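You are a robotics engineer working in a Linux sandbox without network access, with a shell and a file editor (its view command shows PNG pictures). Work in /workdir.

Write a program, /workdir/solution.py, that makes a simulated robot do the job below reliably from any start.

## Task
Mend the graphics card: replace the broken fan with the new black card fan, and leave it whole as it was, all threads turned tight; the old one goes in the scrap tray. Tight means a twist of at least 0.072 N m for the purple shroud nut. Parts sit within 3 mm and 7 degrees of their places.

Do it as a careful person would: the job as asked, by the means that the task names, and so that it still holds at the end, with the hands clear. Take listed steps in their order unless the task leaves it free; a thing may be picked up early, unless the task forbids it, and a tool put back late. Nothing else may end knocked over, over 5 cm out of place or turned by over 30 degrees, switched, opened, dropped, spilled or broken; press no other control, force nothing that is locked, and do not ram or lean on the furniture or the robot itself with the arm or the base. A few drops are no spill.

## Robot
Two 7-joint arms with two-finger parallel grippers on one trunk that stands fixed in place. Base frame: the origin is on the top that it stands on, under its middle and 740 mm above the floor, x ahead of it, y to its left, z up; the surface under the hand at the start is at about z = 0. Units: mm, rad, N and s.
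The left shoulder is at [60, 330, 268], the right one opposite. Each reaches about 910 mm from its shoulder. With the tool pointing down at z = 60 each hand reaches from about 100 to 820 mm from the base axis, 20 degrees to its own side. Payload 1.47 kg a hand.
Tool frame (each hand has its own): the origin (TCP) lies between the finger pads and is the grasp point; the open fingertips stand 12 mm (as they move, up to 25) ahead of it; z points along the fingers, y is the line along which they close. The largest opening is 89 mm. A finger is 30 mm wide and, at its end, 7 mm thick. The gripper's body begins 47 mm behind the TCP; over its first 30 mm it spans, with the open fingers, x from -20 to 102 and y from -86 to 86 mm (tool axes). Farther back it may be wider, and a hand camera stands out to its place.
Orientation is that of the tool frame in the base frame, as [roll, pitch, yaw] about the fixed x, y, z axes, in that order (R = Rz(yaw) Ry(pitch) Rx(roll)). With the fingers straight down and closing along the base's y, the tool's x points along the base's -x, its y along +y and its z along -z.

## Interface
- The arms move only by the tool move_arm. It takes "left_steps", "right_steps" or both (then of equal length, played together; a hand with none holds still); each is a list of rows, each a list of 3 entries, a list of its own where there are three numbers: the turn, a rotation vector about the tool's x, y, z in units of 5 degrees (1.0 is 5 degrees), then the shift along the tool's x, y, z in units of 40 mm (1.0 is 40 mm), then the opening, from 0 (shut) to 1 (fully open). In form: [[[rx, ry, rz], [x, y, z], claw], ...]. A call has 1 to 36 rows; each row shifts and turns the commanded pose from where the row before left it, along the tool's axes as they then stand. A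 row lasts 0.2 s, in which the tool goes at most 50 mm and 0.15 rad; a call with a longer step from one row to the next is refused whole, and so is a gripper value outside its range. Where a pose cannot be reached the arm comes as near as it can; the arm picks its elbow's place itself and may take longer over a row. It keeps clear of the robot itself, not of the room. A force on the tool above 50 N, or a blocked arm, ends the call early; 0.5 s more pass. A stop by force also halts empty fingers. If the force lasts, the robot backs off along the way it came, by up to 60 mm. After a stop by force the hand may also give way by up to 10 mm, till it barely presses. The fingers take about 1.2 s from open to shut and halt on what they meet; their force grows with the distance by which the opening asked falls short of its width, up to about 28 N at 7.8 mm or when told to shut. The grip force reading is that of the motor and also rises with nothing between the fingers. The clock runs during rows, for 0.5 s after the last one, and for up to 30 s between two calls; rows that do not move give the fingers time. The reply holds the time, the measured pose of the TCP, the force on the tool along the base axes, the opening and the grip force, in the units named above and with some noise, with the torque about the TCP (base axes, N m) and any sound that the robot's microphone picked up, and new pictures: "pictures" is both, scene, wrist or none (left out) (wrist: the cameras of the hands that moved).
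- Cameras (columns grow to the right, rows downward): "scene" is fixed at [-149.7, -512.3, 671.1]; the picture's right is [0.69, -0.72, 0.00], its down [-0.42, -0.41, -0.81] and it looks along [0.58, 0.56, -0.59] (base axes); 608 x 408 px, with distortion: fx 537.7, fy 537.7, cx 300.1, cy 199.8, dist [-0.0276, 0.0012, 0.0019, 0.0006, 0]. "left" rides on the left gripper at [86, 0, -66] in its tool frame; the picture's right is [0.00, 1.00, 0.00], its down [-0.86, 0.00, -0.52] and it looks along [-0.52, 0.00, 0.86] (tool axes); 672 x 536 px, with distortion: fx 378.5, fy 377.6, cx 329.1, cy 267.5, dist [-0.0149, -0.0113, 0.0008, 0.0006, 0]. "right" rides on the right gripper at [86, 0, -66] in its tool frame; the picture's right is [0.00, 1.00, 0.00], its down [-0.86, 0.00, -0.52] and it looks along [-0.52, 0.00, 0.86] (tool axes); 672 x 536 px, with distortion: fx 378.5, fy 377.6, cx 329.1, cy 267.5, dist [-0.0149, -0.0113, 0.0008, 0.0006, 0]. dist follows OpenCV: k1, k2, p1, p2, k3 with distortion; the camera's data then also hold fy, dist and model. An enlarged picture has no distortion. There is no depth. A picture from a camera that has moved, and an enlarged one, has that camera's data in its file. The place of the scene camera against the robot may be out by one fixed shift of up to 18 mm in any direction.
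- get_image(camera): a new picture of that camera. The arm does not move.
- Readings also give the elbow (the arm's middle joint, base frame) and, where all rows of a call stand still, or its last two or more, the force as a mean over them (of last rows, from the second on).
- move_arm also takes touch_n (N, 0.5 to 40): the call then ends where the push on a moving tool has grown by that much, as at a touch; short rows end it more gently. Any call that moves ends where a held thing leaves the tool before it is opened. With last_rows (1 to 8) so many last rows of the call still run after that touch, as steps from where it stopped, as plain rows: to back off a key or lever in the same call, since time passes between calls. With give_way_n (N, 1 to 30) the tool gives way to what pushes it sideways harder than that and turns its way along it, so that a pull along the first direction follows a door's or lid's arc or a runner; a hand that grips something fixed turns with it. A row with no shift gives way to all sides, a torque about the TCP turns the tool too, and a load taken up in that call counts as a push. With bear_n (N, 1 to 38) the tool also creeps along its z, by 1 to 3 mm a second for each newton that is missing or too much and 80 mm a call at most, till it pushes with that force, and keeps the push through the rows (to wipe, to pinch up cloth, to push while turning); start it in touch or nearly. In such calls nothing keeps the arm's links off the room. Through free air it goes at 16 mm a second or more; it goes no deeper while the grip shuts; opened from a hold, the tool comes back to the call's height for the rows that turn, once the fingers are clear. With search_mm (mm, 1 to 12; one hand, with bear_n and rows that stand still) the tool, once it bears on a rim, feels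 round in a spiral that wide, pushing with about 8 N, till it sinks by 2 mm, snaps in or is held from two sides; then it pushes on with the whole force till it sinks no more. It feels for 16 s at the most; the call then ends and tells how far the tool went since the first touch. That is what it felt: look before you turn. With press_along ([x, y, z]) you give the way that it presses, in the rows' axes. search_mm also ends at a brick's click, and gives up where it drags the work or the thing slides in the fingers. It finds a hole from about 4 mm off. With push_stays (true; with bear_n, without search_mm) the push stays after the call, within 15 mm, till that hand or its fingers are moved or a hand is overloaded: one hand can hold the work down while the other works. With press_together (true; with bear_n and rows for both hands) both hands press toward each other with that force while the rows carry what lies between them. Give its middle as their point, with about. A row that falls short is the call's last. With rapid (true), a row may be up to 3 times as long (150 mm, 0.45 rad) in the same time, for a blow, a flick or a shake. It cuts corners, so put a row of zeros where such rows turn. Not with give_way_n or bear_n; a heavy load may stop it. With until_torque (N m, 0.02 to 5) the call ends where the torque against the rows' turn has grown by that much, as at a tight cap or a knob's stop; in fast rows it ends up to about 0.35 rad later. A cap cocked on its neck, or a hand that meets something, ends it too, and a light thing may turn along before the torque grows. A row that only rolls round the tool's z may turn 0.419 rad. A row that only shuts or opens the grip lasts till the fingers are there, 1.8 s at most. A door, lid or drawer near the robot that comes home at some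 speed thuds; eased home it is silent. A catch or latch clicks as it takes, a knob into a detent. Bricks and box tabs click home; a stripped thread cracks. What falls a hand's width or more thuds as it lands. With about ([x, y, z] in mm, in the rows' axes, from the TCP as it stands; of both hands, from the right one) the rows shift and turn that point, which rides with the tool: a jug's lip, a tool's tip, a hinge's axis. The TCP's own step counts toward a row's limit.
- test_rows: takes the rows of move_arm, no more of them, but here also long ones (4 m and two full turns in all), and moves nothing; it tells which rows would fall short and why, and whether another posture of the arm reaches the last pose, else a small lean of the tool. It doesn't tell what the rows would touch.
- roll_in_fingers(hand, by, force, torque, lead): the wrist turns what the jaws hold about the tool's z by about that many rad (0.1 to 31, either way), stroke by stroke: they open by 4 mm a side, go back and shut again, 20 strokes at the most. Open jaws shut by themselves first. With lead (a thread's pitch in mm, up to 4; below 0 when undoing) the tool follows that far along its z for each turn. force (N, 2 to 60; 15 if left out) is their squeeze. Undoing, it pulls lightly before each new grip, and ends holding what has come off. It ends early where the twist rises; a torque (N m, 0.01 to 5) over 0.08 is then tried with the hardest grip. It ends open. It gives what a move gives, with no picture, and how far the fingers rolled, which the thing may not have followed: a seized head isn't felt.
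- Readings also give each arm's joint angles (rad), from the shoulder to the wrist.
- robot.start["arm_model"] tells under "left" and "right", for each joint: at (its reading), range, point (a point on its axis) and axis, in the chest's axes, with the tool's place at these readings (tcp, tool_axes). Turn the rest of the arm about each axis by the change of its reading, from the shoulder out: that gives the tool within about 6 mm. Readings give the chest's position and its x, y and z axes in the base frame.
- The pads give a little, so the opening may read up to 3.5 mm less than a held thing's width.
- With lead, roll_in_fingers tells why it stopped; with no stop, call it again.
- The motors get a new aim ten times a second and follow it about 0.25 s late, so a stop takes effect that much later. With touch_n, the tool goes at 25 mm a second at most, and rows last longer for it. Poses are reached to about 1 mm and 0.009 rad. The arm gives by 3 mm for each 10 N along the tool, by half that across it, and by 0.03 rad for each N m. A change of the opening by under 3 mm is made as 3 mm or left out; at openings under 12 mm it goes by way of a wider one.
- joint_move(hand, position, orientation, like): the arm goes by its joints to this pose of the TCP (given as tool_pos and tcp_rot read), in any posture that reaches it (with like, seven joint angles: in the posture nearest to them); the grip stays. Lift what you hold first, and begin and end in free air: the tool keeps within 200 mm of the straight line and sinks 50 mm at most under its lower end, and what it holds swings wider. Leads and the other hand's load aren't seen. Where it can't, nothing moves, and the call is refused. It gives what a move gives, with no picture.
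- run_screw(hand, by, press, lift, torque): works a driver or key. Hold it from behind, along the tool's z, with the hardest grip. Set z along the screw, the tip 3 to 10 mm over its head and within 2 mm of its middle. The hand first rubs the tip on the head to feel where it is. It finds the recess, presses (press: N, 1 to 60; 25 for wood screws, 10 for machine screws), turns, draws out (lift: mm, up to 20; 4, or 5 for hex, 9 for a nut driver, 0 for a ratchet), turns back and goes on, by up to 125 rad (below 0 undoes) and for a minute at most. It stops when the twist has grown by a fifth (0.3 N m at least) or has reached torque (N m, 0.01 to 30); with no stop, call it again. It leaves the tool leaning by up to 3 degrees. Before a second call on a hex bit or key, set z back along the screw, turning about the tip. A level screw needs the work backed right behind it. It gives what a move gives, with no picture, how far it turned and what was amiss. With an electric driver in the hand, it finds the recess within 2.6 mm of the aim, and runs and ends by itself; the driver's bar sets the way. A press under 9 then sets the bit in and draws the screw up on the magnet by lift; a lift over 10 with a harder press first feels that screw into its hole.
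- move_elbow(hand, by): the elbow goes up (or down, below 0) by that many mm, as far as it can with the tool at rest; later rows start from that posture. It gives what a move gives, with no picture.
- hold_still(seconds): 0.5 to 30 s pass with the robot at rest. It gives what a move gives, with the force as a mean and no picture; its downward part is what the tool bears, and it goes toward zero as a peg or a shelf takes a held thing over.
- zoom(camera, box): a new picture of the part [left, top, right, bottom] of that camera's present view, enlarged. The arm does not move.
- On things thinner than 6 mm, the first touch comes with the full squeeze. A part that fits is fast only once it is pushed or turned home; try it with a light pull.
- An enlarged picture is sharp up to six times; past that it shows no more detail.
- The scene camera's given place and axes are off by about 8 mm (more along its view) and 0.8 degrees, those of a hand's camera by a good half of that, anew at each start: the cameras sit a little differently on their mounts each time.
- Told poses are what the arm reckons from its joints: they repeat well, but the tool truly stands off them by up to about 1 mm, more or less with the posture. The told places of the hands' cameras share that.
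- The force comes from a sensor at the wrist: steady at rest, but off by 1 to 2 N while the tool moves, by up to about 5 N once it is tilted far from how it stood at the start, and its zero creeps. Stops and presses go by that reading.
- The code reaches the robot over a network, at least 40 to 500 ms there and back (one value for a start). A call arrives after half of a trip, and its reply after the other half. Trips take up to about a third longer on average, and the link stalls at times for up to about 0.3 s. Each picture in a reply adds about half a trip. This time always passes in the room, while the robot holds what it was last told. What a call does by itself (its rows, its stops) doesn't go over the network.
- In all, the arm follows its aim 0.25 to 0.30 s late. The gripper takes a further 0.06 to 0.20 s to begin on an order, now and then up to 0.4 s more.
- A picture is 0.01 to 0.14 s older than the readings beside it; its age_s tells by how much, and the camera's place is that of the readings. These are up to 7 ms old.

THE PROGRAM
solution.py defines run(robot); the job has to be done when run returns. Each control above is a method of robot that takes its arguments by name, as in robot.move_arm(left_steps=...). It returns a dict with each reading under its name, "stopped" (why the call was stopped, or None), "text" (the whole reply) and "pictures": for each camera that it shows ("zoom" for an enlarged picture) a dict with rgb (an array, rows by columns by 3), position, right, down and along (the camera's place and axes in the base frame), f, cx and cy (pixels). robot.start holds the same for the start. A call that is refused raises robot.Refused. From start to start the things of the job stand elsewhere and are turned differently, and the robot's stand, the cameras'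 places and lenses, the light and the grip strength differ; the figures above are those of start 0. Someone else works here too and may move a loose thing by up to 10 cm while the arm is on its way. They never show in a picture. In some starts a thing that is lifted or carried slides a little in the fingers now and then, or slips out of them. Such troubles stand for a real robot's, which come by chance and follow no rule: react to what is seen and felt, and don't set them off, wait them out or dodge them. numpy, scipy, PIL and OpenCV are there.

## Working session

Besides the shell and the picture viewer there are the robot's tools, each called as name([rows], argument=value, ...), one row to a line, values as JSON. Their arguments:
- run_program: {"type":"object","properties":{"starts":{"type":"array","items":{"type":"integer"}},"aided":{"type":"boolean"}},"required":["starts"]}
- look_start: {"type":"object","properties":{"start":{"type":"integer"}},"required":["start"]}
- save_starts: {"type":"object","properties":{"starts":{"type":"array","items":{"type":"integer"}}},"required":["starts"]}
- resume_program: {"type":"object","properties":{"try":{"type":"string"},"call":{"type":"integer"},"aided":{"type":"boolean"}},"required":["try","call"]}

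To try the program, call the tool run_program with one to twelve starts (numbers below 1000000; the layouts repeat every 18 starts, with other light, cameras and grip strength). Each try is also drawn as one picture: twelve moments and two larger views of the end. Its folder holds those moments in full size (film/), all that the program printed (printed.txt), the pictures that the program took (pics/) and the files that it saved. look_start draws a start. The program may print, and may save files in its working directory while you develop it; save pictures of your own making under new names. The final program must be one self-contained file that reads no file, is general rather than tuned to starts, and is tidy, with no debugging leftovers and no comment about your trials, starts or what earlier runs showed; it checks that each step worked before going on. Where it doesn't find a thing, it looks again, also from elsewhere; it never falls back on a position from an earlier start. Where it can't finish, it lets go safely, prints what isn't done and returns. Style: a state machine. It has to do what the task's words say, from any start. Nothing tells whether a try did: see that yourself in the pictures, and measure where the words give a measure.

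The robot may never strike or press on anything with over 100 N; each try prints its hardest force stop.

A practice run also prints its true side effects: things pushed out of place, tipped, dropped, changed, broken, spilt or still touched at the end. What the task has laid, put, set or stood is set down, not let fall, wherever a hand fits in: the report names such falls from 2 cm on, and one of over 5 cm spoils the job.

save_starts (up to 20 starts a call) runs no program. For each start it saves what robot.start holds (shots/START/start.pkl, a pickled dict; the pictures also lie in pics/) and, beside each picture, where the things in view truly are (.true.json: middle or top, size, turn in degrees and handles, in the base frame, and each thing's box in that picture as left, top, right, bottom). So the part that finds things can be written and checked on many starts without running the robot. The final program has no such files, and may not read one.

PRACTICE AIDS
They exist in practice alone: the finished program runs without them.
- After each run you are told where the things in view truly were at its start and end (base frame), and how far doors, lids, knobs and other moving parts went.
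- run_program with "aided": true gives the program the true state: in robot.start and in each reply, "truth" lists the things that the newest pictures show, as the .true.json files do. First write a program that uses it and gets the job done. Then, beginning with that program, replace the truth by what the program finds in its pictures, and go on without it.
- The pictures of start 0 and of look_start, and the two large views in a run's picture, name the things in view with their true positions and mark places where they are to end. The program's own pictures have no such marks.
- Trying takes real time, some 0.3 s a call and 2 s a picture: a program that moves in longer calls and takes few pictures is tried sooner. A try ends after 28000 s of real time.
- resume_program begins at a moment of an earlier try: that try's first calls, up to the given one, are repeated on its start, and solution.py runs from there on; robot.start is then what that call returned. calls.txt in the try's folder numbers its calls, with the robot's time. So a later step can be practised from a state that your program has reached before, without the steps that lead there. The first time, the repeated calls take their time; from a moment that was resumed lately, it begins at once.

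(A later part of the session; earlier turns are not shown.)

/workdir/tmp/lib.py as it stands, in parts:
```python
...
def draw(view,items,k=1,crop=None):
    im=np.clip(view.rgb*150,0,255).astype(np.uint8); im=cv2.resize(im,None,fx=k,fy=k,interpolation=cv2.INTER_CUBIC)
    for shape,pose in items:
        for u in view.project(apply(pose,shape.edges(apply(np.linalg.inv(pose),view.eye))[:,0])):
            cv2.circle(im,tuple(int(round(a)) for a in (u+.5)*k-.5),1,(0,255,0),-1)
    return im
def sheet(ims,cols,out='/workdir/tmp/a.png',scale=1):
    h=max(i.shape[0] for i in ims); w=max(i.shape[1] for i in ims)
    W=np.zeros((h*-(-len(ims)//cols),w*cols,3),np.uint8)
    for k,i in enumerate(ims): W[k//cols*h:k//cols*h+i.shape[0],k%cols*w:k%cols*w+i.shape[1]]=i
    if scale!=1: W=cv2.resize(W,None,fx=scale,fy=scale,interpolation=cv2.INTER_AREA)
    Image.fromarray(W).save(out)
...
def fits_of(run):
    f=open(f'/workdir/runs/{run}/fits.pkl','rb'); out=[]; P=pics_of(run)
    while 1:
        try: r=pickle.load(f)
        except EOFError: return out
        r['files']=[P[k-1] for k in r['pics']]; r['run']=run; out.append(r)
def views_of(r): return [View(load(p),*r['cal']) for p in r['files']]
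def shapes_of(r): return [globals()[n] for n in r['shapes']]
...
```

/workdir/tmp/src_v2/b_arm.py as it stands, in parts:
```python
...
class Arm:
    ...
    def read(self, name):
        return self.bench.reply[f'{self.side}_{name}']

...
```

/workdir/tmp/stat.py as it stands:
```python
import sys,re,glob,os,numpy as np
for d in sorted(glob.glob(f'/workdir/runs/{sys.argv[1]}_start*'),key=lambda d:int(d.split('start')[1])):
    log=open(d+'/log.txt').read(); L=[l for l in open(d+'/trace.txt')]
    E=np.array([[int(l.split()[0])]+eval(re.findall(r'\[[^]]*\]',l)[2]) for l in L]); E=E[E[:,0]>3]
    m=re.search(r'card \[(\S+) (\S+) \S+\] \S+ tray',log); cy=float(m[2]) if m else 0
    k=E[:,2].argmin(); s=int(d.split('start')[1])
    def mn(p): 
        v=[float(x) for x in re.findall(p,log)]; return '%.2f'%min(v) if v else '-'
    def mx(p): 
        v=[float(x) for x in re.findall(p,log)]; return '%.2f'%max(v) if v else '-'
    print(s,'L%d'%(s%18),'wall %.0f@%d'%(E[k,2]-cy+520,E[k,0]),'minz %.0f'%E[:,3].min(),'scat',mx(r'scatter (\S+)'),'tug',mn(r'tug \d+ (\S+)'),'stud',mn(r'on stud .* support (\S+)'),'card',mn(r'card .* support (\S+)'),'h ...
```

run_program(starts=[128,130,131,132,133,135,136,137,139,140,142,143])

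```text
start 128: the program ran to its end; ended at 1693 s after 628 calls; force stops 0; side effects: none; picture: runs/028_start128/film.png
truly, at the start (base frame, mm): black card fan middle [230.0, 36.0, 36.0], turned -90.0 degrees; black card fan middle [367.0, -25.0, 6.0], turned 139.0 degrees; white fan shroud middle [230.0, 0.0, 45.0], turned -90.0 degrees; purple shroud nut middle [209.0, 76.0, 52.0], turned -90.0 degrees; purple shroud nut middle [251.0, 76.0, 52.0], turned -90.0 degrees; purple shroud nut middle [209.0, -76.0, 52.0], turned -90.0 degrees; purple shroud nut middle [251.0, -76.0, 52.0], turned -90.0 degrees; broken fan middle [230.0, -36.0, 36.0], turned -90.0 degrees; graphics card leaflet middle [517.0, -47.0, 133.0], turned -90.0 degrees; twin fan card middle [230.0, 0.0, 34.0], turned -90.0 degrees; blue controller card middle [290.0, 463.0, 36.0], turned -90.0 degrees; scrap tray middle [215.0, 230.0, 12.0], turned -90.0 degrees; white air filter middle [315.0, 560.0, 35.0], turned -90.0 degrees
truly, at the end (base frame, mm): black card fan middle [231.0, 36.0, 36.0], turned -90.0 degrees; black card fan middle [230.0, -36.0, 36.0], turned 90.0 degrees; white fan shroud middle [231.0, 0.0, 45.0], turned -90.0 degrees; purple shroud nut middle [209.0, 76.0, 52.0], turned -31.0 degrees; purple shroud nut middle [251.0, 76.0, 52.0], turned -24.0 degrees; purple shroud nut middle [209.0, -76.0, 52.0], turned -26.0 degrees; purple shroud nut middle [251.0, -76.0, 52.0], turned -30.0 degrees; broken fan middle [213.0, 230.0, 10.0], turned -90.0 degrees; scrap tray top [215.0, 230.0, 4.0], turned -90.0 degrees; twin fan card middle [230.0, 0.0, 34.0], turned -90.0 degrees; scrap tray middle [215.0, 230.0, 12.0], turned -90.0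 degrees; graphics card leaflet middle [517.0, -47.0, 133.0], turned -90.0 degrees; blue controller card middle [290.0, 463.0, 36.0], turned -90.0 degrees
The card is mended.

start 130: the program ran to its end; ended at 600 s after 653 calls; force stops 0; side effects: none; picture: runs/028_start130/film.png
truly, at the start (base frame, mm): black card fan middle [280.0, -64.0, 36.0], turned -90.0 degrees; black card fan middle [347.0, -311.0, 6.0], turned 37.0 degrees; white fan shroud middle [280.0, -100.0, 45.0], turned -90.0 degrees; purple shroud nut middle [259.0, -24.0, 52.0], turned -90.0 degrees; purple shroud nut middle [301.0, -24.0, 52.0], turned -90.0 degrees; purple shroud nut middle [259.0, -176.0, 52.0], turned -90.0 degrees; purple shroud nut middle [301.0, -176.0, 52.0], turned -90.0 degrees; broken fan middle [280.0, -136.0, 36.0], turned -90.0 degrees; scrap tray top [265.0, 130.0, 4.0], turned -90.0 degrees; graphics card leaflet middle [563.0, -144.0, 133.0], turned -85.0 degrees; scrap tray middle [265.0, 130.0, 12.0], turned -90.0 degrees; twin fan card middle [280.0, -100.0, 34.0], turned -90.0 degrees; blue controller card middle [340.0, 363.0, 36.0], turned -90.0 degrees
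truly, at the end (base frame, mm): black card fan middle [280.0, -64.0, 36.0], turned -90.0 degrees; black card fan middle [347.0, -311.0, 6.0], turned 37.0 degrees; white fan shroud middle [280.0, -100.0, 45.0], turned -90.0 degrees; purple shroud nut middle [259.0, -24.0, 52.0], turned -90.0 degrees; purple shroud nut middle [301.0, -24.0, 52.0], turned -90.0 degrees; purple shroud nut middle [146.0, -62.0, 7.0], turned 51.0 degrees; purple shroud nut middle [301.0, -176.0, 52.0], turned -90.0 degrees; broken fan middle [280.0, -136.0, 36.0], turned -90.0 degrees; scrap tray top [265.0, 130.0, 4.0], turned -90.0 degrees; twin fan card middle [280.0, -100.0, 34.0], turned -90.0 degrees
undo_nut: the nut slipped out of the fingers
check_nut_parked: the nut was not found
check_nut_parked: the nut was not found
check_nut_parked: the nut was not found
check_nut_parked: the nut was not found
check_nut_parked: the nut was not found
check_nut_parked: the nut was not found
check_nut_parked: the nut was not found
check_nut_parked: the nut was not found
check_nut_parked: the nut was not found
check_nut_parked: the nut was not found
Not done: take the nuts off, take the shroud off, put the broken fan in the scrap tray, seat the new fan, put the shroud back, turn the nuts tight

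start 131: the program ran to its end; ended at 926 s after 734 calls; force stops 0; side effects: none; picture: runs/028_start131/film.png
truly, at the start (base frame, mm): black card fan middle [230.0, -64.0, 36.0], turned -90.0 degrees; black card fan middle [178.0, -392.0, 6.0], turned -167.0 degrees; white fan shroud middle [230.0, -100.0, 45.0], turned -90.0 degrees; purple shroud nut middle [209.0, -24.0, 52.0], turned -90.0 degrees; purple shroud nut middle [251.0, -24.0, 52.0], turned -90.0 degrees; purple shroud nut middle [209.0, -176.0, 52.0], turned -90.0 degrees; purple shroud nut middle [251.0, -176.0, 52.0], turned -90.0 degrees; broken fan middle [230.0, -136.0, 36.0], turned -90.0 degrees; graphics card leaflet middle [493.0, -184.0, 133.0], turned -91.0 degrees; twin fan card middle [230.0, -100.0, 34.0], turned -90.0 degrees
truly, at the end (base frame, mm): black card fan middle [230.0, -64.0, 36.0], turned -90.0 degrees; black card fan middle [178.0, -392.0, 6.0], turned -167.0 degrees; white fan shroud middle [230.0, -100.0, 45.0], turned -90.0 degrees; purple shroud nut middle [209.0, -24.0, 52.0], turned -90.0 degrees; purple shroud nut middle [193.0, 54.0, 7.0], turned -171.0 degrees; purple shroud nut middle [296.0, -264.0, 7.0], turned -45.0 degrees; purple shroud nut middle [324.0, -54.0, 7.0], turned -7.0 degrees; broken fan middle [230.0, -136.0, 36.0], turned -90.0 degrees; scrap tray top [215.0, 130.0, 4.0], turned -90.0 degrees; graphics card leaflet middle [493.0, -184.0, 133.0], turned -91.0 degrees; twin fan card middle [230.0, -100.0, 34.0], turned -90.0 degrees
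undo_nut: the nut slipped out of the fingers
check_nut_parked: the nut was not found
check_nut_parked: the nut was not found
check_nut_parked: the nut was not found
check_nut_parked: the nut was not found
check_nut_parked: the nut was not found
check_nut_parked: the nut was not found
check_nut_parked: the nut was not found
check_nut_parked: the nut was not found
check_nut_parked: the nut was not found
check_nut_parked: the nut was not found
Not done: take the nuts off, take the shroud off, put the broken fan in the scrap tray, seat the new fan, put the shroud back, turn the nuts tight

start 132: the program ran to its end; ended at 722 s after 366 calls; force stops 0; side effects: pressed on wallx- with the arm or base; picture: runs/028_start132/film.png
truly, at the start (base frame, mm): black card fan middle [180.0, -14.0, 36.0], turned -90.0 degrees; black card fan middle [162.0, -242.0, 6.0], turned 41.0 degrees; white fan shroud middle [180.0, -50.0, 45.0], turned -90.0 degrees; purple shroud nut middle [159.0, 26.0, 52.0], turned -90.0 degrees; purple shroud nut middle [201.0, 26.0, 52.0], turned -90.0 degrees; purple shroud nut middle [159.0, -126.0, 52.0], turned -90.0 degrees; purple shroud nut middle [201.0, -126.0, 52.0], turned -90.0 degrees; broken fan middle [180.0, -86.0, 36.0], turned -90.0 degrees; scrap tray top [165.0, 180.0, 4.0], turned -90.0 degrees; graphics card leaflet middle [402.0, -166.0, 133.0], turned -102.0 degrees; scrap tray middle [165.0, 180.0, 12.0], turned -90.0 degrees; blue controller card middle [240.0, 413.0, 36.0], turned -90.0 degrees; twin fan card middle [180.0, -50.0, 34.0], turned -90.0 degrees
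truly, at the end (base frame, mm): black card fan middle [181.0, -14.0, 36.0], turned -90.0 degrees; black card fan middle [162.0, -242.0, 6.0], turned 41.0 degrees; white fan shroud middle [340.0, 185.0, 10.0], turned -90.0 degrees; purple shroud nut middle [264.0, 170.0, 7.0], turned -21.0 degrees; purple shroud nut middle [280.0, 65.0, 7.0], turned -21.0 degrees; purple shroud nut middle [264.0, 125.0, 7.0], turned -3.0 degrees; purple shroud nut middle [280.0, -25.0, 7.0], turned -16.0 degrees; broken fan middle [162.0, 180.0, 10.0], turned -90.0 degrees; scrap tray top [165.0, 180.0, 4.0], turned -90.0 degrees; twin fan card middle [180.0, -50.0, 34.0], turned -90.0 degrees; graphics card leaflet middle [402.0, -166.0, 133.0], turned -102.0 degrees; scrap tray middle [165.0, 180.0, 12.0], turned -90.0 degrees
seat_fan: stopped in row 17 (right hand): the arm was blocked (forearm on something outside); the commanded pose is now the measured one
seat_fan: stopped in row 17 (right hand): the arm was blocked (forearm on something outside); the commanded pose is now the measured one
seat_fan: stopped in row 17 (right hand): the arm was blocked (forearm on something outside); the commanded pose is now the measured one
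seat_fan: stopped in row 17 (right hand): the arm was blocked (forearm on something outside); the commanded pose is now the measured one
seat_fan: stopped in row 17 (right hand): the arm was blocked (forearm on something outside); the commanded pose is now the measured one
seat_fan: stopped in row 17 (right hand): the arm was blocked (forearm on something outside); the commanded pose is now the measured one
seat_fan: stopped in row 2 (right hand): the arm was blocked (forearm on something outside); the commanded pose is now the measured one
seat_fan: stopped in row 17 (right hand): the arm was blocked (forearm on something outside); the commanded pose is now the measured one
seat_fan: stopped in row 17 (right hand): the arm was blocked (forearm on something outside); the commanded pose is now the measured one
seat_fan: stopped in row 17 (right hand): the arm was blocked (forearm on something outside); the commanded pose is now the measured one
Not done: seat the new fan, put the shroud back, turn the nuts tight

start 133: the program ran to its end; ended at 1625 s after 672 calls; force stops 0; side effects: none; picture: runs/028_start133/film.png
truly, at the start (base frame, mm): black card fan middle [280.0, -14.0, 36.0], turned -90.0 degrees; black card fan middle [139.0, -147.0, 6.0], turned 42.0 degrees; white fan shroud middle [280.0, -50.0, 45.0], turned -90.0 degrees; purple shroud nut middle [259.0, 26.0, 52.0], turned -90.0 degrees; purple shroud nut middle [301.0, 26.0, 52.0], turned -90.0 degrees; purple shroud nut middle [259.0, -126.0, 52.0], turned -90.0 degrees; purple shroud nut middle [301.0, -126.0, 52.0], turned -90.0 degrees; broken fan middle [280.0, -86.0, 36.0], turned -90.0 degrees; scrap tray top [265.0, 180.0, 4.0], turned -90.0 degrees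; graphics card leaflet middle [505.0, -20.0, 133.0], turned -89.0 degrees; twin fan card middle [280.0, -50.0, 34.0], turned -90.0 degrees; scrap tray middle [265.0, 180.0, 12.0], turned -90.0 degrees; blue controller card middle [340.0, 413.0, 36.0], turned -90.0 degrees; yellow backup module middle [230.0, 395.0, 20.0], turned -90.0 degrees
truly, at the end (base frame, mm): black card fan middle [281.0, -14.0, 36.0], turned -90.0 degrees; black card fan middle [280.0, -86.0, 36.0], turned 90.0 degrees; white fan shroud middle [280.0, -50.0, 45.0], turned -90.0 degrees; purple shroud nut middle [259.0, 26.0, 52.0], turned -29.0 degrees; purple shroud nut middle [301.0, 26.0, 52.0], turned -26.0 degrees; purple shroud nut middle [259.0, -126.0, 52.0], turned -45.0 degrees; purple shroud nut middle [301.0, -126.0, 52.0], turned -33.0 degrees; broken fan middle [263.0, 180.0, 10.0], turned -90.0 degrees; scrap tray top [265.0, 180.0, 4.0], turned -90.0 degrees; twin fan card middle [280.0, -50.0, 34.0], turned -90.0 degrees; scrap tray middle [265.0, 180.0, 12.0], turned -90.0 degrees; graphics card leaflet middle [505.0, -20.0, 133.0], turned -89.0 degrees; yellow backup module middle [230.0, 395.0, 20.0], turned -90.0 degrees; blue controller card middle [340.0, 413.0, 36.0], turned -90.0 degrees
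The card is mended.

start 135: the program ran to its end; ended at 861 s after 739 calls; force stops 0; side effects: none; picture: runs/028_start135/film.png
truly, at the start (base frame, mm): black card fan middle [280.0, -114.0, 36.0], turned -90.0 degrees; black card fan middle [273.0, -372.0, 6.0], turned 116.0 degrees; white fan shroud middle [280.0, -150.0, 45.0], turned -90.0 degrees; purple shroud nut middle [259.0, -74.0, 52.0], turned -90.0 degrees; purple shroud nut middle [301.0, -74.0, 52.0], turned -90.0 degrees; purple shroud nut middle [259.0, -226.0, 52.0], turned -90.0 degrees; purple shroud nut middle [301.0, -226.0, 52.0], turned -90.0 degrees; broken fan middle [280.0, -186.0, 36.0], turned -90.0 degrees; scrap tray top [265.0, 80.0, 4.0], turned -90.0 degrees; graphics card leaflet middle [507.0, -213.0, 133.0], turned -87.0 degrees; scrap tray middle [265.0, 80.0, 12.0], turned -90.0 degrees; twin fan card middle [280.0, -150.0, 34.0], turned -90.0 degrees
truly, at the end (base frame, mm): black card fan middle [280.0, -114.0, 36.0], turned -90.0 degrees; black card fan middle [273.0, -372.0, 6.0], turned 116.0 degrees; white fan shroud middle [288.0, -296.0, 39.0], turned -116.0 degrees; purple shroud nut middle [174.0, 20.0, 7.0], turned 6.0 degrees; purple shroud nut middle [175.0, -25.0, 7.0], turned 7.0 degrees; purple shroud nut middle [175.0, -86.0, 7.0], turned 26.0 degrees; purple shroud nut middle [311.0, -445.0, 7.0], turned -43.0 degrees; broken fan middle [281.0, -186.0, 36.0], turned -90.0 degrees; scrap tray top [265.0, 80.0, 4.0], turned -90.0 degrees
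lift_shroud: the shroud slipped out of the fingers
lift_shroud: the shroud was not found
lift_shroud: the shroud was not found
lift_shroud: the shroud was not found
lift_shroud: the shroud was not found
lift_shroud: the shroud was not found
lift_shroud: the shroud was not found
lift_shroud: the shroud was not found
lift_shroud: the shroud was not found
lift_shroud: the shroud was not found
Not done: take the shroud off, put the broken fan in the scrap tray, seat the new fan, put the shroud back, turn the nuts tight

start 136: the program ran to its end; ended at 1663 s after 672 calls; force stops 0; side effects: none; picture: runs/028_start136/film.png
truly, at the start (base frame, mm): black card fan middle [330.0, 36.0, 36.0], turned -90.0 degrees; black card fan middle [430.0, 67.0, 6.0], turned 147.0 degrees; white fan shroud middle [330.0, 0.0, 45.0], turned -90.0 degrees; purple shroud nut middle [309.0, 76.0, 52.0], turned -90.0 degrees; purple shroud nut middle [351.0, 76.0, 52.0], turned -90.0 degrees; purple shroud nut middle [309.0, -76.0, 52.0], turned -90.0 degrees; purple shroud nut middle [351.0, -76.0, 52.0], turned -90.0 degrees; broken fan middle [330.0, -36.0, 36.0], turned -90.0 degrees; scrap tray top [315.0, 230.0, 4.0], turned -90.0 degrees; scrap tray middle [315.0, 230.0, 12.0], turned -90.0 degrees; graphics card leaflet middle [579.0, 28.0, 133.0], turned -91.0 degrees; twin fan card middle [330.0, 0.0, 34.0], turned -90.0 degrees; blue controller card middle [390.0, 463.0, 36.0], turned -90.0 degrees
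truly, at the end (base frame, mm): black card fan middle [330.0, 36.0, 36.0], turned -90.0 degrees; black card fan middle [330.0, -36.0, 36.0], turned 90.0 degrees; white fan shroud middle [330.0, 1.0, 45.0], turned -90.0 degrees; purple shroud nut middle [309.0, 76.0, 52.0], turned -28.0 degrees; purple shroud nut middle [351.0, 76.0, 52.0], turned -31.0 degrees; purple shroud nut middle [309.0, -76.0, 52.0], turned -42.0 degrees; purple shroud nut middle [351.0, -76.0, 52.0], turned -48.0 degrees; broken fan middle [312.0, 231.0, 10.0], turned -90.0 degrees; scrap tray top [315.0, 230.0, 4.0], turned -90.0 degrees; twin fan card middle [330.0, 0.0, 34.0], turned -90.0 degrees; scrap tray middle [315.0, 230.0, 12.0], turned -90.0 degrees; graphics card leaflet middle [579.0, 28.0, 133.0], turned -91.0 degrees; blue controller card middle [390.0, 463.0, 36.0], turned -90.0 degrees
lift_shroud: the shroud slipped out of the fingers
seat_fan: the arm fell short
The card is mended.

start 137: the program ran to its end; ended at 1663 s after 636 calls; force stops 0; side effects: none; picture: runs/028_start137/film.png
truly, at the start (base frame, mm): black card fan middle [330.0, 36.0, 36.0], turned -90.0 degrees; black card fan middle [345.0, -190.0, 6.0], turned 171.0 degrees; white fan shroud middle [330.0, 0.0, 45.0], turned -90.0 degrees; purple shroud nut middle [309.0, 76.0, 52.0], turned -90.0 degrees; purple shroud nut middle [351.0, 76.0, 52.0], turned -90.0 degrees; purple shroud nut middle [309.0, -76.0, 52.0], turned -90.0 degrees; purple shroud nut middle [351.0, -76.0, 52.0], turned -90.0 degrees; broken fan middle [330.0, -36.0, 36.0], turned -90.0 degrees; scrap tray top [315.0, 230.0, 4.0], turned -90.0 degrees; twin fan card middle [330.0, 0.0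, 34.0], turned -90.0 degrees; scrap tray middle [315.0, 230.0, 12.0], turned -90.0 degrees; graphics card leaflet middle [558.0, 84.0, 133.0], turned -101.0 degrees; blue controller card middle [390.0, 463.0, 36.0], turned -90.0 degrees; yellow backup module middle [280.0, 445.0, 20.0], turned -90.0 degrees
truly, at the end (base frame, mm): black card fan middle [330.0, 36.0, 36.0], turned -90.0 degrees; black card fan middle [330.0, -36.0, 36.0], turned -90.0 degrees; white fan shroud middle [329.0, 0.0, 45.0], turned -90.0 degrees; purple shroud nut middle [309.0, 76.0, 52.0], turned -37.0 degrees; purple shroud nut middle [351.0, 76.0, 52.0], turned -42.0 degrees; purple shroud nut middle [309.0, -76.0, 52.0], turned -36.0 degrees; purple shroud nut middle [351.0, -76.0, 52.0], turned -31.0 degrees; broken fan middle [312.0, 230.0, 10.0], turned -90.0 degrees; scrap tray top [315.0, 230.0, 4.0], turned -90.0 degrees; twin fan card middle [330.0, 0.0, 34.0], turned -90.0 degrees; scrap tray middle [315.0, 230.0, 12.0], turned -90.0 degrees; graphics card leaflet middle [558.0, 84.0, 133.0], turned -101.0 degrees; yellow backup module middle [280.0, 445.0, 20.0], turned -90.0 degrees; blue controller card middle [390.0, 463.0, 36.0], turned -90.0 degrees
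The card is mended.

start 139: the program ran to its end; ended at 1838 s after 726 calls; force stops 0; side effects: none; picture: runs/028_start139/film.png
truly, at the start (base frame, mm): black card fan middle [330.0, -114.0, 36.0], turned -90.0 degrees; black card fan middle [350.0, -333.0, 6.0], turned 87.0 degrees; white fan shroud middle [330.0, -150.0, 45.0], turned -90.0 degrees; purple shroud nut middle [309.0, -74.0, 52.0], turned -90.0 degrees; purple shroud nut middle [351.0, -74.0, 52.0], turned -90.0 degrees; purple shroud nut middle [309.0, -226.0, 52.0], turned -90.0 degrees; purple shroud nut middle [351.0, -226.0, 52.0], turned -90.0 degrees; broken fan middle [330.0, -186.0, 36.0], turned -90.0 degrees; scrap tray top [315.0, 80.0, 4.0], turned -90.0 degrees; scrap tray middle [315.0, 80.0, 12.0], turned -90.0 degrees; graphics card leaflet middle [591.0, -29.0, 133.0], turned -81.0 degrees; twin fan card middle [330.0, -150.0, 34.0], turned -90.0 degrees; blue controller card middle [390.0, 313.0, 36.0], turned -90.0 degrees; yellow backup module middle [280.0, 295.0, 20.0], turned -90.0 degrees; black cage fan middle [290.0, 365.0, 22.0], turned -90.0 degrees; white air filter middle [365.0, 410.0, 35.0], turned -90.0 degrees
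truly, at the end (base frame, mm): black card fan middle [330.0, -114.0, 36.0], turned -90.0 degrees; black card fan middle [330.0, -186.0, 36.0], turned 180.0 degrees; white fan shroud middle [330.0, -150.0, 45.0], turned -90.0 degrees; purple shroud nut middle [309.0, -74.0, 52.0], turned -32.0 degrees; purple shroud nut middle [351.0, -74.0, 52.0], turned -33.0 degrees; purple shroud nut middle [309.0, -226.0, 52.0], turned -21.0 degrees; purple shroud nut middle [351.0, -226.0, 52.0], turned -31.0 degrees; broken fan middle [313.0, 80.0, 10.0], turned -90.0 degrees; scrap tray top [315.0, 80.0, 4.0], turned -90.0 degrees; twin fan card middle [330.0, -150.0, 34.0], turned -90.0 degrees; scrap tray middle [315.0, 80.0, 12.0], turned -90.0 degrees; graphics card leaflet middle [591.0, -29.0, 133.0], turned -81.0 degrees; yellow backup module middle [280.0, 295.0, 20.0], turned -90.0 degrees; blue controller card middle [390.0, 313.0, 36.0], turned -90.0 degrees
The card is mended.

start 140: the program ran to its end; ended at 1615 s after 660 calls; force stops 0; side effects: none; picture: runs/028_start140/film.png
truly, at the start (base frame, mm): black card fan middle [280.0, -64.0, 36.0], turned -90.0 degrees; black card fan middle [336.0, -305.0, 6.0], turned -121.0 degrees; white fan shroud middle [280.0, -100.0, 45.0], turned -90.0 degrees; purple shroud nut middle [259.0, -24.0, 52.0], turned -90.0 degrees; purple shroud nut middle [301.0, -24.0, 52.0], turned -90.0 degrees; purple shroud nut middle [259.0, -176.0, 52.0], turned -90.0 degrees; purple shroud nut middle [301.0, -176.0, 52.0], turned -90.0 degrees; broken fan middle [280.0, -136.0, 36.0], turned -90.0 degrees; scrap tray top [265.0, 130.0, 4.0], turned -90.0 degrees; graphics card leaflet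 middle [507.0, -228.0, 133.0], turned -95.0 degrees; scrap tray middle [265.0, 130.0, 12.0], turned -90.0 degrees; twin fan card middle [280.0, -100.0, 34.0], turned -90.0 degrees; blue controller card middle [340.0, 363.0, 36.0], turned -90.0 degrees; yellow backup module middle [230.0, 345.0, 20.0], turned -90.0 degrees
truly, at the end (base frame, mm): black card fan middle [281.0, -64.0, 36.0], turned -90.0 degrees; black card fan middle [280.0, -136.0, 36.0], turned -90.0 degrees; white fan shroud middle [279.0, -101.0, 45.0], turned -90.0 degrees; purple shroud nut middle [259.0, -24.0, 52.0], turned -41.0 degrees; purple shroud nut middle [301.0, -24.0, 52.0], turned -39.0 degrees; purple shroud nut middle [259.0, -176.0, 52.0], turned -42.0 degrees; purple shroud nut middle [301.0, -176.0, 52.0], turned -32.0 degrees; broken fan middle [262.0, 131.0, 10.0], turned -90.0 degrees; scrap tray top [265.0, 130.0, 4.0], turned -90.0 degrees; twin fan card middle [280.0, -100.0, 34.0], turned -90.0 degrees; scrap tray middle [265.0, 130.0, 12.0], turned -90.0 degrees; graphics card leaflet middle [507.0, -228.0, 133.0], turned -95.0 degrees; yellow backup module middle [230.0, 345.0, 20.0], turned -90.0 degrees; blue controller card middle [340.0, 363.0, 36.0], turned -90.0 degrees
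The card is mended.

start 142: the program ran to its end; ended at 2007 s after 717 calls; force stops 0; side effects: none; picture: runs/028_start142/film.png
truly, at the start (base frame, mm): black card fan middle [280.0, -64.0, 36.0], turned -90.0 degrees; black card fan middle [118.0, -153.0, 6.0], turned 72.0 degrees; white fan shroud middle [280.0, -100.0, 45.0], turned -90.0 degrees; purple shroud nut middle [259.0, -24.0, 52.0], turned -90.0 degrees; purple shroud nut middle [301.0, -24.0, 52.0], turned -90.0 degrees; purple shroud nut middle [259.0, -176.0, 52.0], turned -90.0 degrees; purple shroud nut middle [301.0, -176.0, 52.0], turned -90.0 degrees; broken fan middle [280.0, -136.0, 36.0], turned -90.0 degrees; scrap tray top [265.0, 130.0, 4.0], turned -90.0 degrees; graphics card leaflet middle [490.0, 16.0, 133.0], turned -93.0 degrees; twin fan card middle [280.0, -100.0, 34.0], turned -90.0 degrees; scrap tray middle [265.0, 130.0, 12.0], turned -90.0 degrees; blue controller card middle [340.0, 363.0, 36.0], turned -90.0 degrees; yellow backup module middle [230.0, 345.0, 20.0], turned -90.0 degrees
truly, at the end (base frame, mm): black card fan middle [281.0, -64.0, 36.0], turned -90.0 degrees; black card fan middle [280.0, -136.0, 36.0], turned 90.0 degrees; white fan shroud middle [281.0, -99.0, 45.0], turned -91.0 degrees; purple shroud nut middle [259.0, -24.0, 52.0], turned -38.0 degrees; purple shroud nut middle [301.0, -24.0, 52.0], turned -35.0 degrees; purple shroud nut middle [259.0, -176.0, 52.0], turned -8.0 degrees; purple shroud nut middle [301.0, -176.0, 52.0], turned -31.0 degrees; broken fan middle [263.0, 129.0, 10.0], turned -90.0 degrees; scrap tray top [265.0, 130.0, 4.0], turned -90.0 degrees; twin fan card middle [280.0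, -100.0, 34.0], turned -90.0 degrees; graphics card leaflet middle [490.0, 16.0, 133.0], turned -93.0 degrees; scrap tray middle [265.0, 130.0, 12.0], turned -90.0 degrees; yellow backup module middle [230.0, 345.0, 20.0], turned -90.0 degrees; blue controller card middle [340.0, 363.0, 36.0], turned -90.0 degrees
start_nut: the fingers missed the nut
The card is mended.

start 143: the program ran to its end; ended at 1667 s after 733 calls; force stops 0; side effects: none; picture: runs/028_start143/film.png
truly, at the start (base frame, mm): black card fan middle [280.0, -14.0, 36.0], turned -90.0 degrees; black card fan middle [263.0, -242.0, 6.0], turned -29.0 degrees; white fan shroud middle [280.0, -50.0, 45.0], turned -90.0 degrees; purple shroud nut middle [259.0, 26.0, 52.0], turned -90.0 degrees; purple shroud nut middle [301.0, 26.0, 52.0], turned -90.0 degrees; purple shroud nut middle [259.0, -126.0, 52.0], turned -90.0 degrees; purple shroud nut middle [301.0, -126.0, 52.0], turned -90.0 degrees; broken fan middle [280.0, -86.0, 36.0], turned -90.0 degrees; scrap tray top [265.0, 180.0, 4.0], turned -90.0 degrees; graphics card leaflet middle [500.0, -163.0, 133.0], turned -94.0 degrees; twin fan card middle [280.0, -50.0, 34.0], turned -90.0 degrees; scrap tray middle [265.0, 180.0, 12.0], turned -90.0 degrees; blue controller card middle [340.0, 413.0, 36.0], turned -90.0 degrees; yellow backup module middle [230.0, 395.0, 20.0], turned -90.0 degrees; white air filter middle [365.0, 510.0, 35.0], turned -90.0 degrees; white air filter middle [315.0, 510.0, 35.0], turned -90.0 degrees
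truly, at the end (base frame, mm): black card fan middle [280.0, -14.0, 36.0], turned -90.0 degrees; black card fan middle [280.0, -86.0, 36.0], turned 0.0 degrees; white fan shroud middle [281.0, -50.0, 45.0], turned -90.0 degrees; purple shroud nut middle [259.0, 26.0, 52.0], turned -32.0 degrees; purple shroud nut middle [301.0, 26.0, 52.0], turned -33.0 degrees; purple shroud nut middle [259.0, -126.0, 52.0], turned -42.0 degrees; purple shroud nut middle [301.0, -126.0, 52.0], turned -33.0 degrees; broken fan middle [263.0, 180.0, 10.0], turned -90.0 degrees; scrap tray top [265.0, 180.0, 4.0], turned -90.0 degrees; twin fan card middle [280.0, -50.0, 34.0], turned -90.0 degrees; scrap tray middle [265.0, 180.0, 12.0], turned -90.0 degrees; graphics card leaflet middle [500.0, -163.0, 133.0], turned -94.0 degrees; yellow backup module middle [230.0, 395.0, 20.0], turned -90.0 degrees; blue controller card middle [340.0, 413.0, 36.0], turned -90.0 degrees
scrap_fan: the broken fan slipped out of the fingers
fit_shroud: the fingers missed the shroud
The card is mended.
```

```bash
cd /workdir; python tmp/stat.py 028; for s in 130 131 135; do echo "--- $s"; grep -n -A14 -B4 "slipped" runs/028_start$s/log.txt | cut -c1-170 | head -24; done
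```

```text
128 L2 wall 63@223 minz 476 scat 0.13 tug -0.40 stud 0.98 card 0.81 hand 0.71 felt 3 miss 0.5 2.7 !! 0
130 L4 wall 96@111 minz 492 scat 0.09 tug -0.06 stud 0.09 card - hand - felt 0 miss !! 11
131 L5 wall 98@67 minz 490 scat 0.10 tug 0.04 stud 0.09 card - hand - felt 0 miss !! 11
132 L6 wall 3@337 minz 439 scat 0.07 tug -0.24 stud 0.94 card 0.72 hand - felt 0 miss !! 10
133 L7 wall 114@275 minz 493 scat 0.08 tug -0.18 stud 0.95 card 0.78 hand 0.74 felt 1 miss 0.4 1.2 !! 0
135 L9 wall 160@67 minz 459 scat 0.06 tug -0.04 stud 0.97 card - hand - felt 0 miss !! 10
136 L10 wall 77@230 minz 451 scat 0.09 tug -0.35 stud 0.96 card 0.73 hand 0.76 felt 4 miss 0.4 1.8 !! 2
137 L11 wall 86@225 minz 453 scat 0.10 tug -0.27 stud 0.95 card 0.70 hand 0.73 felt 1 miss 0.3 1.5 !! 0
139 L13 wall 207@415 minz 520 scat 0.12 tug -0.23 stud 0.95 card 0.70 hand 0.75 felt 1 miss 0.3 0.8 !! 0
140 L14 wall 112@418 minz 479 scat 0.10 tug -0.08 stud 0.95 card 0.72 hand 0.74 felt 1 miss 0.4 1.0 !! 0
142 L16 wall 117@467 minz 509 scat 0.07 tug -0.16 stud 0.97 card 0.76 hand 0.73 felt 2 miss 0.6 1.7 !! 1
143 L17 wall 112@465 minz 441 scat 0.10 tug -0.81 stud 0.98 card 0.56 hand 0.74 felt 1 miss 1.2 1.6 !! 2
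--- 130
9-   67 tug 8 -0.060 16.000
10-   67 grip [0.03 -0.05 14.50] opening 16.000
11-   68 park nut [175.00 -85.00 13.50]
12-   70 STOP stopped in row 16 (right hand): the held thing left the tool; the commanded pose is now the measured one [174.7, -85.2, 93.3]
13:!! 70 undo_nut: the nut slipped out of the fingers
14-== undo_nut turn 0 call 72 t 163.3
15-   76 on stud [-0.28 -2.13 4.61] support 0.094
16-== check_nut_parked turn 0 call 76 t 168.8
17-   80 sight nut [147.62 -61.62 13.50] off [-27.14 23.58 0.00] tilt 0.000 support 0.250
18-   81 sight nut [147.54 -61.73 13.50] off [-27.22 23.47 -0.00] tilt 0.000 support 0.203
19-   84 sight nut [304.40 -39.00 13.50] off [129.64 46.19 -0.00] tilt 0.000 support 0.406
20-   84 sight nut [257.80 -39.25 13.50] off [83.04 45.94 -0.00] tilt 0.000 support 0.375
21-   87 sight nut [305.54 -207.04 13.50] off [130.78 -121.84 -0.00] tilt 0.000 support 0.375
22-   88 sight nut [304.38 -39.02 13.50] off [129.62 46.17 -0.00] tilt 0.000 support 0.391
23-   88 sight nut [257.96 -39.27 13.50] off [83.20 45.93 -0.00] tilt 0.000 support 0.510
24-   91 sight nut [145.42 -61.23 13.50] off [-29.34 23.96 -0.00] tilt 0.000 support 0.359
25-   92 sight nut [145.46 -61.26 13.50] off [-29.30 23.93 -0.00] tilt 0.000 support 0.406
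26-   94 sight nut [145.49 -61.27 13.50] off [-29.27 23.93 0.00] tilt 0.000 support 0.365
27-   95 sight nut [283.89 -33.78 13.50] off [109.13 51.41 -0.00] tilt 0.000 support 0.391
--- 131
24-   151 tug 8 0.120 15.200
25-   151 grip [0.00 -0.01 14.50] opening 15.200
26-   152 park nut [325.00 125.00 13.50]
27-   154 STOP stopped in row 8 (right hand): the held thing left the tool; the commanded pose is now the measured one [281.3, 38.0, 93.9]
28:!! 154 undo_nut: the nut slipped out of the fingers
29-== undo_nut turn 2 call 156 t 390.3
30-   158 elbow 0.407 [52.9, -334.1, 565.9] [0.57 -0.30 0.25]
31-   162 on stud [1.23 1.23 3.02] support 0.094
32-== check_nut_parked turn 2 call 162 t 400.4
33-   166 sight nut [193.44 52.06 13.50] off [-87.81 14.15 0.00] tilt 0.000 support 0.351
34-   166 sight nut [323.30 -55.83 13.50] off [42.05 -93.74 -0.00] tilt 0.000 support 1.000
35-   167 sight nut [193.23 53.45 13.50] off [-88.03 15.54 -0.00] tilt 0.000 support 0.234
36-   167 sight nut [186.75 -53.04 13.50] off [-94.50 -90.95 0.00] tilt 0.000 support 0.312
37-   168 sight nut [323.42 -55.77 13.50] off [42.17 -93.68 -0.00] tilt 0.000 support 1.000
38-   171 sight nut [186.76 -53.13 13.50] off [-94.49 -91.04 0.00] tilt 0.000 support 0.344
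39-   172 sight nut [193.13 52.09 13.50] off [-88.12 14.18 -0.00] tilt 0.000 support 0.297
40-   173 sight nut [323.30 -55.81 13.50] off [42.05 -93.73 -0.00] tilt 0.000 support 0.984
41-   177 sight nut [192.50 52.55 13.50] off [-88.75 14.64 0.00] tilt 0.000 support 0.288
42-   178 sight nut [192.55 52.04 13.50] off [-88.70 14.13 -0.00] tilt 0.000 support 0.328
--- 135
42-   217 sight shroud [280.41 -149.87 45.43] off [1.12 -0.62 0.43] tilt 0.004 support 0.837
43-   219 grip [-0.59 0.67 27.27] opening 12.000
44-   220 park shroud [265.00 -520.00 10.00]
45-   222 STOP stopped in row 8 (right hand): the held thing left the tool; the commanded pose is now the measured one [272.6, -334.4, 103.3]
46:!! 222 lift_shroud: the shroud slipped out of the fingers
47-== lift_shroud turn 0 call 224 t 519.8
48-   231 sight shroud [279.77 -291.59 27.30] off [7.56 42.36 -48.73] tilt 0.310 support 0.392
49-   250 sight shroud [282.16 -285.95 21.94] off [9.95 48.00 -54.09] tilt 0.338 support 0.539
50-   254 sight shroud [279.28 -280.47 9.63] off [7.07 53.48 -66.40] tilt 0.127 support 0.238
51-   256 sight shroud [281.91 -286.06 21.67] off [9.70 47.89 -54.36] tilt 0.269 support 0.474
52-   272 sight shroud [480.67 -273.67 9.65] off [208.46 60.28 -66.38] tilt 0.237 support 0.224
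53-!! 280 lift_shroud: the shroud was not found
54-== lift_shroud turn 0 call 282 t 559.9
55-   285 sight shroud [279.32 -291.47 26.68] off [7.11 42.48 -49.34] tilt 0.318 support 0.385
56-   310 sight shroud [282.17 -286.34 21.68] off [9.96 47.61 -54.35] tilt 0.282 support 0.529
57-   311 sight shroud [281.80 -288.30 22.88] off [9.59 45.65 -53.15] tilt 0.316 support 0.535
58-   313 sight shroud [280.73 -278.33 12.56] off [8.52 55.62 -63.47] tilt 0.183 support 0.320
59-   315 sight shroud [283.01 -285.73 22.80] off [10.80 48.22 -53.23] tilt 0.299 support 0.487
60-   336 sight shroud [479.91 -268.57 13.46] off [207.70 65.38 -62.57] tilt 0.103 support 0.207
```

```bash
cd /workdir && cat > tmp/v1.py <<'E'
exec(open('/workdir/tmp/lib.py').read())
ims=[]
for run,calls in (('028_start130',(80,91)),('028_start131',(166,172)),('028_start135',(231,250))):
    F=fits_of(run)
    for c in calls:
        r=[r for r in F if r['call']==c][0]; v=views_of(r)[0]
        im=draw(v,[(s,r['found']) for s in shapes_of(r)]); ims.append(cv2.resize(im,(600,int(600*im.shape[0]/im.shape[1]))))
sheet([ims[k] for k in (0,2,4,1,3,5)],3)
E
python tmp/v1.py
```

```text
(no output)
```

View /workdir/tmp/a.png

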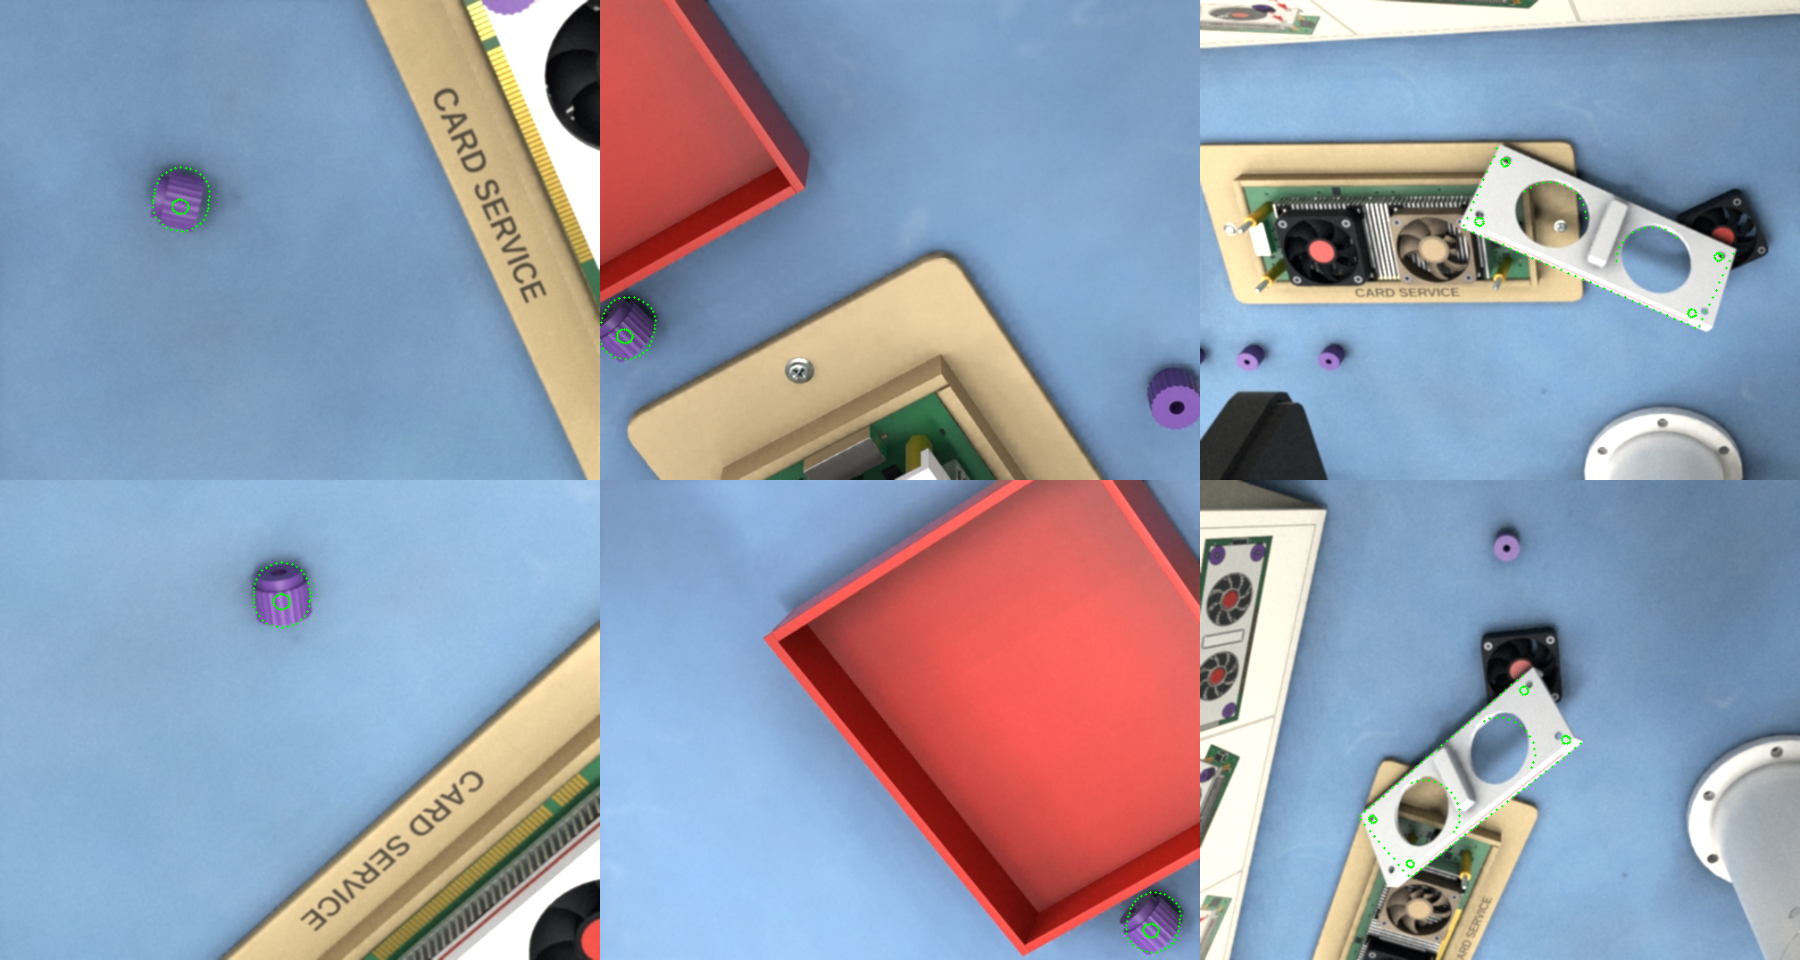

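```bash
cd /workdir && grep -n -B6 -A3 -m1 "blocked" runs/028_start132/log.txt | cut -c1-190; awk '$1>=297 && $1<=312' runs/028_start132/trace.txt | cut -c1-150; echo; grep -n -B5 -A6 "fell short\|slipped" runs/028_start136/log.txt | cut -c1-150;  grep -n -B3 -A8 "slipped" runs/028_start143/log.txt | cut -c1-150; grep -n "tug" runs/028_start143/log.txt
```

```text
52-   245 lowered [0.43 -0.69 0.17] [0.30 0.30 0.40]
53-== scrap_fan turn 0 call 247 t 540.9
54-   250 sight scrap tray [162.02 180.07 24.00] off [0.33 -0.31 -0.00] tilt 0.000 support 0.737
55-   253 sight broken fan [162.31 179.68 16.04] off [0.20 -0.00 -0.12] tilt 0.001 support 1.000
56-== seat_fan turn 0 call 253 t 551.6
57-   260 card [-0.74 0.45 0.00] 0.000 support 0.823
58:   262 STOP stopped in row 17 (right hand): the arm was blocked (forearm on something outside); the commanded pose is now  [186.1, -131.0, 132.9]
59-!! 262 seat_fan: stopped in row 17 (right hand): the arm was blocked (forearm on something outside); the commanded pose is now the measured one
60-   263 STOP stopped in row 2 (right hand): the arm was blocked (forearm on something outside); the commanded pose is now t [184.8, -119.0, 131.7]
61-== seat_fan turn 0 call 264 t 569.9
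298 move_arm 620.4 [186.3, -130.6, 134.1] [1.278, -1.108, -0.379, 3.131, -0.468, 0.897, 0.344] [8.9, -566.0, 442.0] 63.9 [1.5, 0.1, 1.2] [0.0, 0.2, 0.
299 move_arm 622.2 [185.1, -118.5, 133.4] [1.311, -1.021, -0.367, 3.105, -0.461, 0.838, 0.372] [20.1, -552.0, 462.8] 72.0 [0.4, 0.0, 0.2] [0.01, 0.06,
300 move_arm 623.3 [185.2, -118.6, 133.3] [1.309, -1.023, -0.368, 3.105, -0.461, 0.838, 0.37] [20.1, -552.0, 462.8] 72.0 [0.4, -0.2, 0.2] [0.03, 0.07,
301 move_arm 626.2 [180.1, -49.9, 124.9] [1.485, -0.436, -0.339, 2.761, -0.19, 0.803, 0.607] [70.9, -410.0, 554.1] 88.8 [0.36, 0.01, 0.13] [0.05, 0.04
302 joint_move 627.5 [180.2, -49.7, 124.8] [1.145, -0.415, 0.023, 2.766, 0.01, 0.785, 0.459] [30.0, -394.1, 557.0] 88.8 [0.4, -0.4, -0.1] [0.05, 0.07,
303 move_arm 628.5 [180.2, -49.8, 124.9] [1.147, -0.417, 0.021, 2.766, 0.009, 0.785, 0.459] [30.0, -394.1, 557.0] 88.8 [0.4, -0.25, 0.07] [0.04, 0.06,
306 move_arm 632.5 [180.4, -50.0, 124.6] [0.876, -0.431, 0.3, 2.763, 0.18, 0.799, 1.724] [-1.0, -379.0, 555.2] 88.8 [0.49, -0.18, 0.15] [0.03, 0.08, 0
307 joint_move 633.6 [180.5, -50.0, 124.6] [1.122, -0.414, 0.042, 2.765, 0.028, 0.789, 1.84] [28.1, -391.9, 557.0] 88.8 [0.3, 0.0, 0.2] [-0.01, 0.07, 
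308 move_arm 634.7 [180.4, -49.8, 124.8] [1.121, -0.414, 0.044, 2.765, 0.03, 0.789, 1.84] [28.1, -391.9, 557.0] 88.8 [0.29, -0.05, 0.23] [0.02, 0.06, 
312 move_arm 642.3 [195.6, -126.7, 135.3] [1.332, -1.016, -0.405, 3.079, -0.534, 0.894, 0.405] [26.9, -551.9, 462.9] 63.9 [0.4, -0.1, 0.3] [0.01, 0.06

43-== lift_shroud turn 0 call 219 t 492.6
44-   222 sight shroud [329.86 1.04 45.30] off [-1.63 1.26 0.30] tilt 0.017 support 0.814
45-   224 grip [-0.69 -0.11 27.10] opening 11.900
46-   225 park shroud [325.00 -250.00 10.00]
47-   227 STOP stopped in row 14 (right hand): the held thing left the tool; the commanded pose is now the measured one [325.0, -250.1, 103.4]
48:!! 227 lift_shroud: the shroud slipped out of the fingers
49-== lift_shroud turn 0 call 229 t 510.5
50-   233 sight shroud [328.44 -250.77 11.83] off [3.40 -0.36 -64.46] tilt 0.011 support 0.869
51-   234 sight shroud [328.86 -250.59 12.38] off [3.82 -0.19 -63.91] tilt 0.009 support 0.958
52-   235 sight shroud [328.53 -250.73 11.96] off [3.49 -0.33 -64.33] tilt 0.011 support 0.844
53-   236 sight shroud [328.48 -250.68 11.94] off [3.44 -0.27 -64.35] tilt 0.013 support 0.844
54-   237 sight shroud [328.40 -250.76 11.77] off [3.36 -0.35 -64.52] tilt 0.014 support 0.876
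--
74-   291 miss 165.780
75-   293 grip [-0.55 -0.06 15.14] opening 50.000
76-   296 slid new fan [0.38 0.16 0.15] [-0.00 0.00 -0.00] support 1.000
77-   299 lowered [-0.22 0.01 1.31] [-0.10 -0.60 -0.70]
78-   300 felt [-1.01 -0.86 -0.09] [0.55 0.21 4.66] None
79:!! 303 seat_fan: the arm fell short
80-== seat_fan turn 0 call 305 t 645.7
81-   311 card [-0.24 -1.12 -0.00] -0.001 support 0.734
82-   314 sight new fan [329.14 -36.41 42.03] off [0.01 -0.10 0.42] tilt 0.001 support 1.000
83-   314 miss 0.445
84-== fit_shroud turn 0 call 314 t 659.8
85-   318 sight shroud [326.99 -250.36 10.71] off [-0.03 -0.24 -0.11] tilt 0.018 support 0.814
54-   249 sight broken fan [281.04 -85.13 42.21] off [0.08 1.37 0.21] tilt 0.001 support 1.000
55-   251 grip [-0.53 -0.09 15.29] opening 50.000
56-   256 STOP stopped in row 5 (right hand): the held thing left the tool; the commanded pose is now the measured one [263.4, 181.6, 70.4]
57:!! 256 scrap_fan: the broken fan slipped out of the fingers
58-== scrap_fan turn 0 call 258 t 532.5
59-   261 sight scrap tray [263.53 180.28 24.00] off [0.18 -0.14 -0.00] tilt 0.000 support 0.737
60-   267 sight broken fan [264.77 181.14 15.52] off [1.35 0.09 -39.59] tilt 0.004 support 1.000
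61-   278 sight broken fan [265.44 180.50 15.40] off [2.02 -0.56 -39.71] tilt 0.005 support 1.000
62-   281 sight broken fan [264.04 180.59 16.14] off [-1.41 0.10 0.74] tilt 0.002 support 1.000
63-== seat_fan turn 0 call 281 t 558.9
64-   288 card [0.08 0.97 0.00] -0.004 support 0.682
65-   291 elbow 0.408 [-36.2, -367.0, 546.9] [-0.09 -0.23 -0.12]
9:   68 tug 8 0.230 15.200
17:   111 tug 8 -0.810 15.600
26:   157 tug 8 -0.160 15.600
34:   200 tug 8 -0.140 15.200
```

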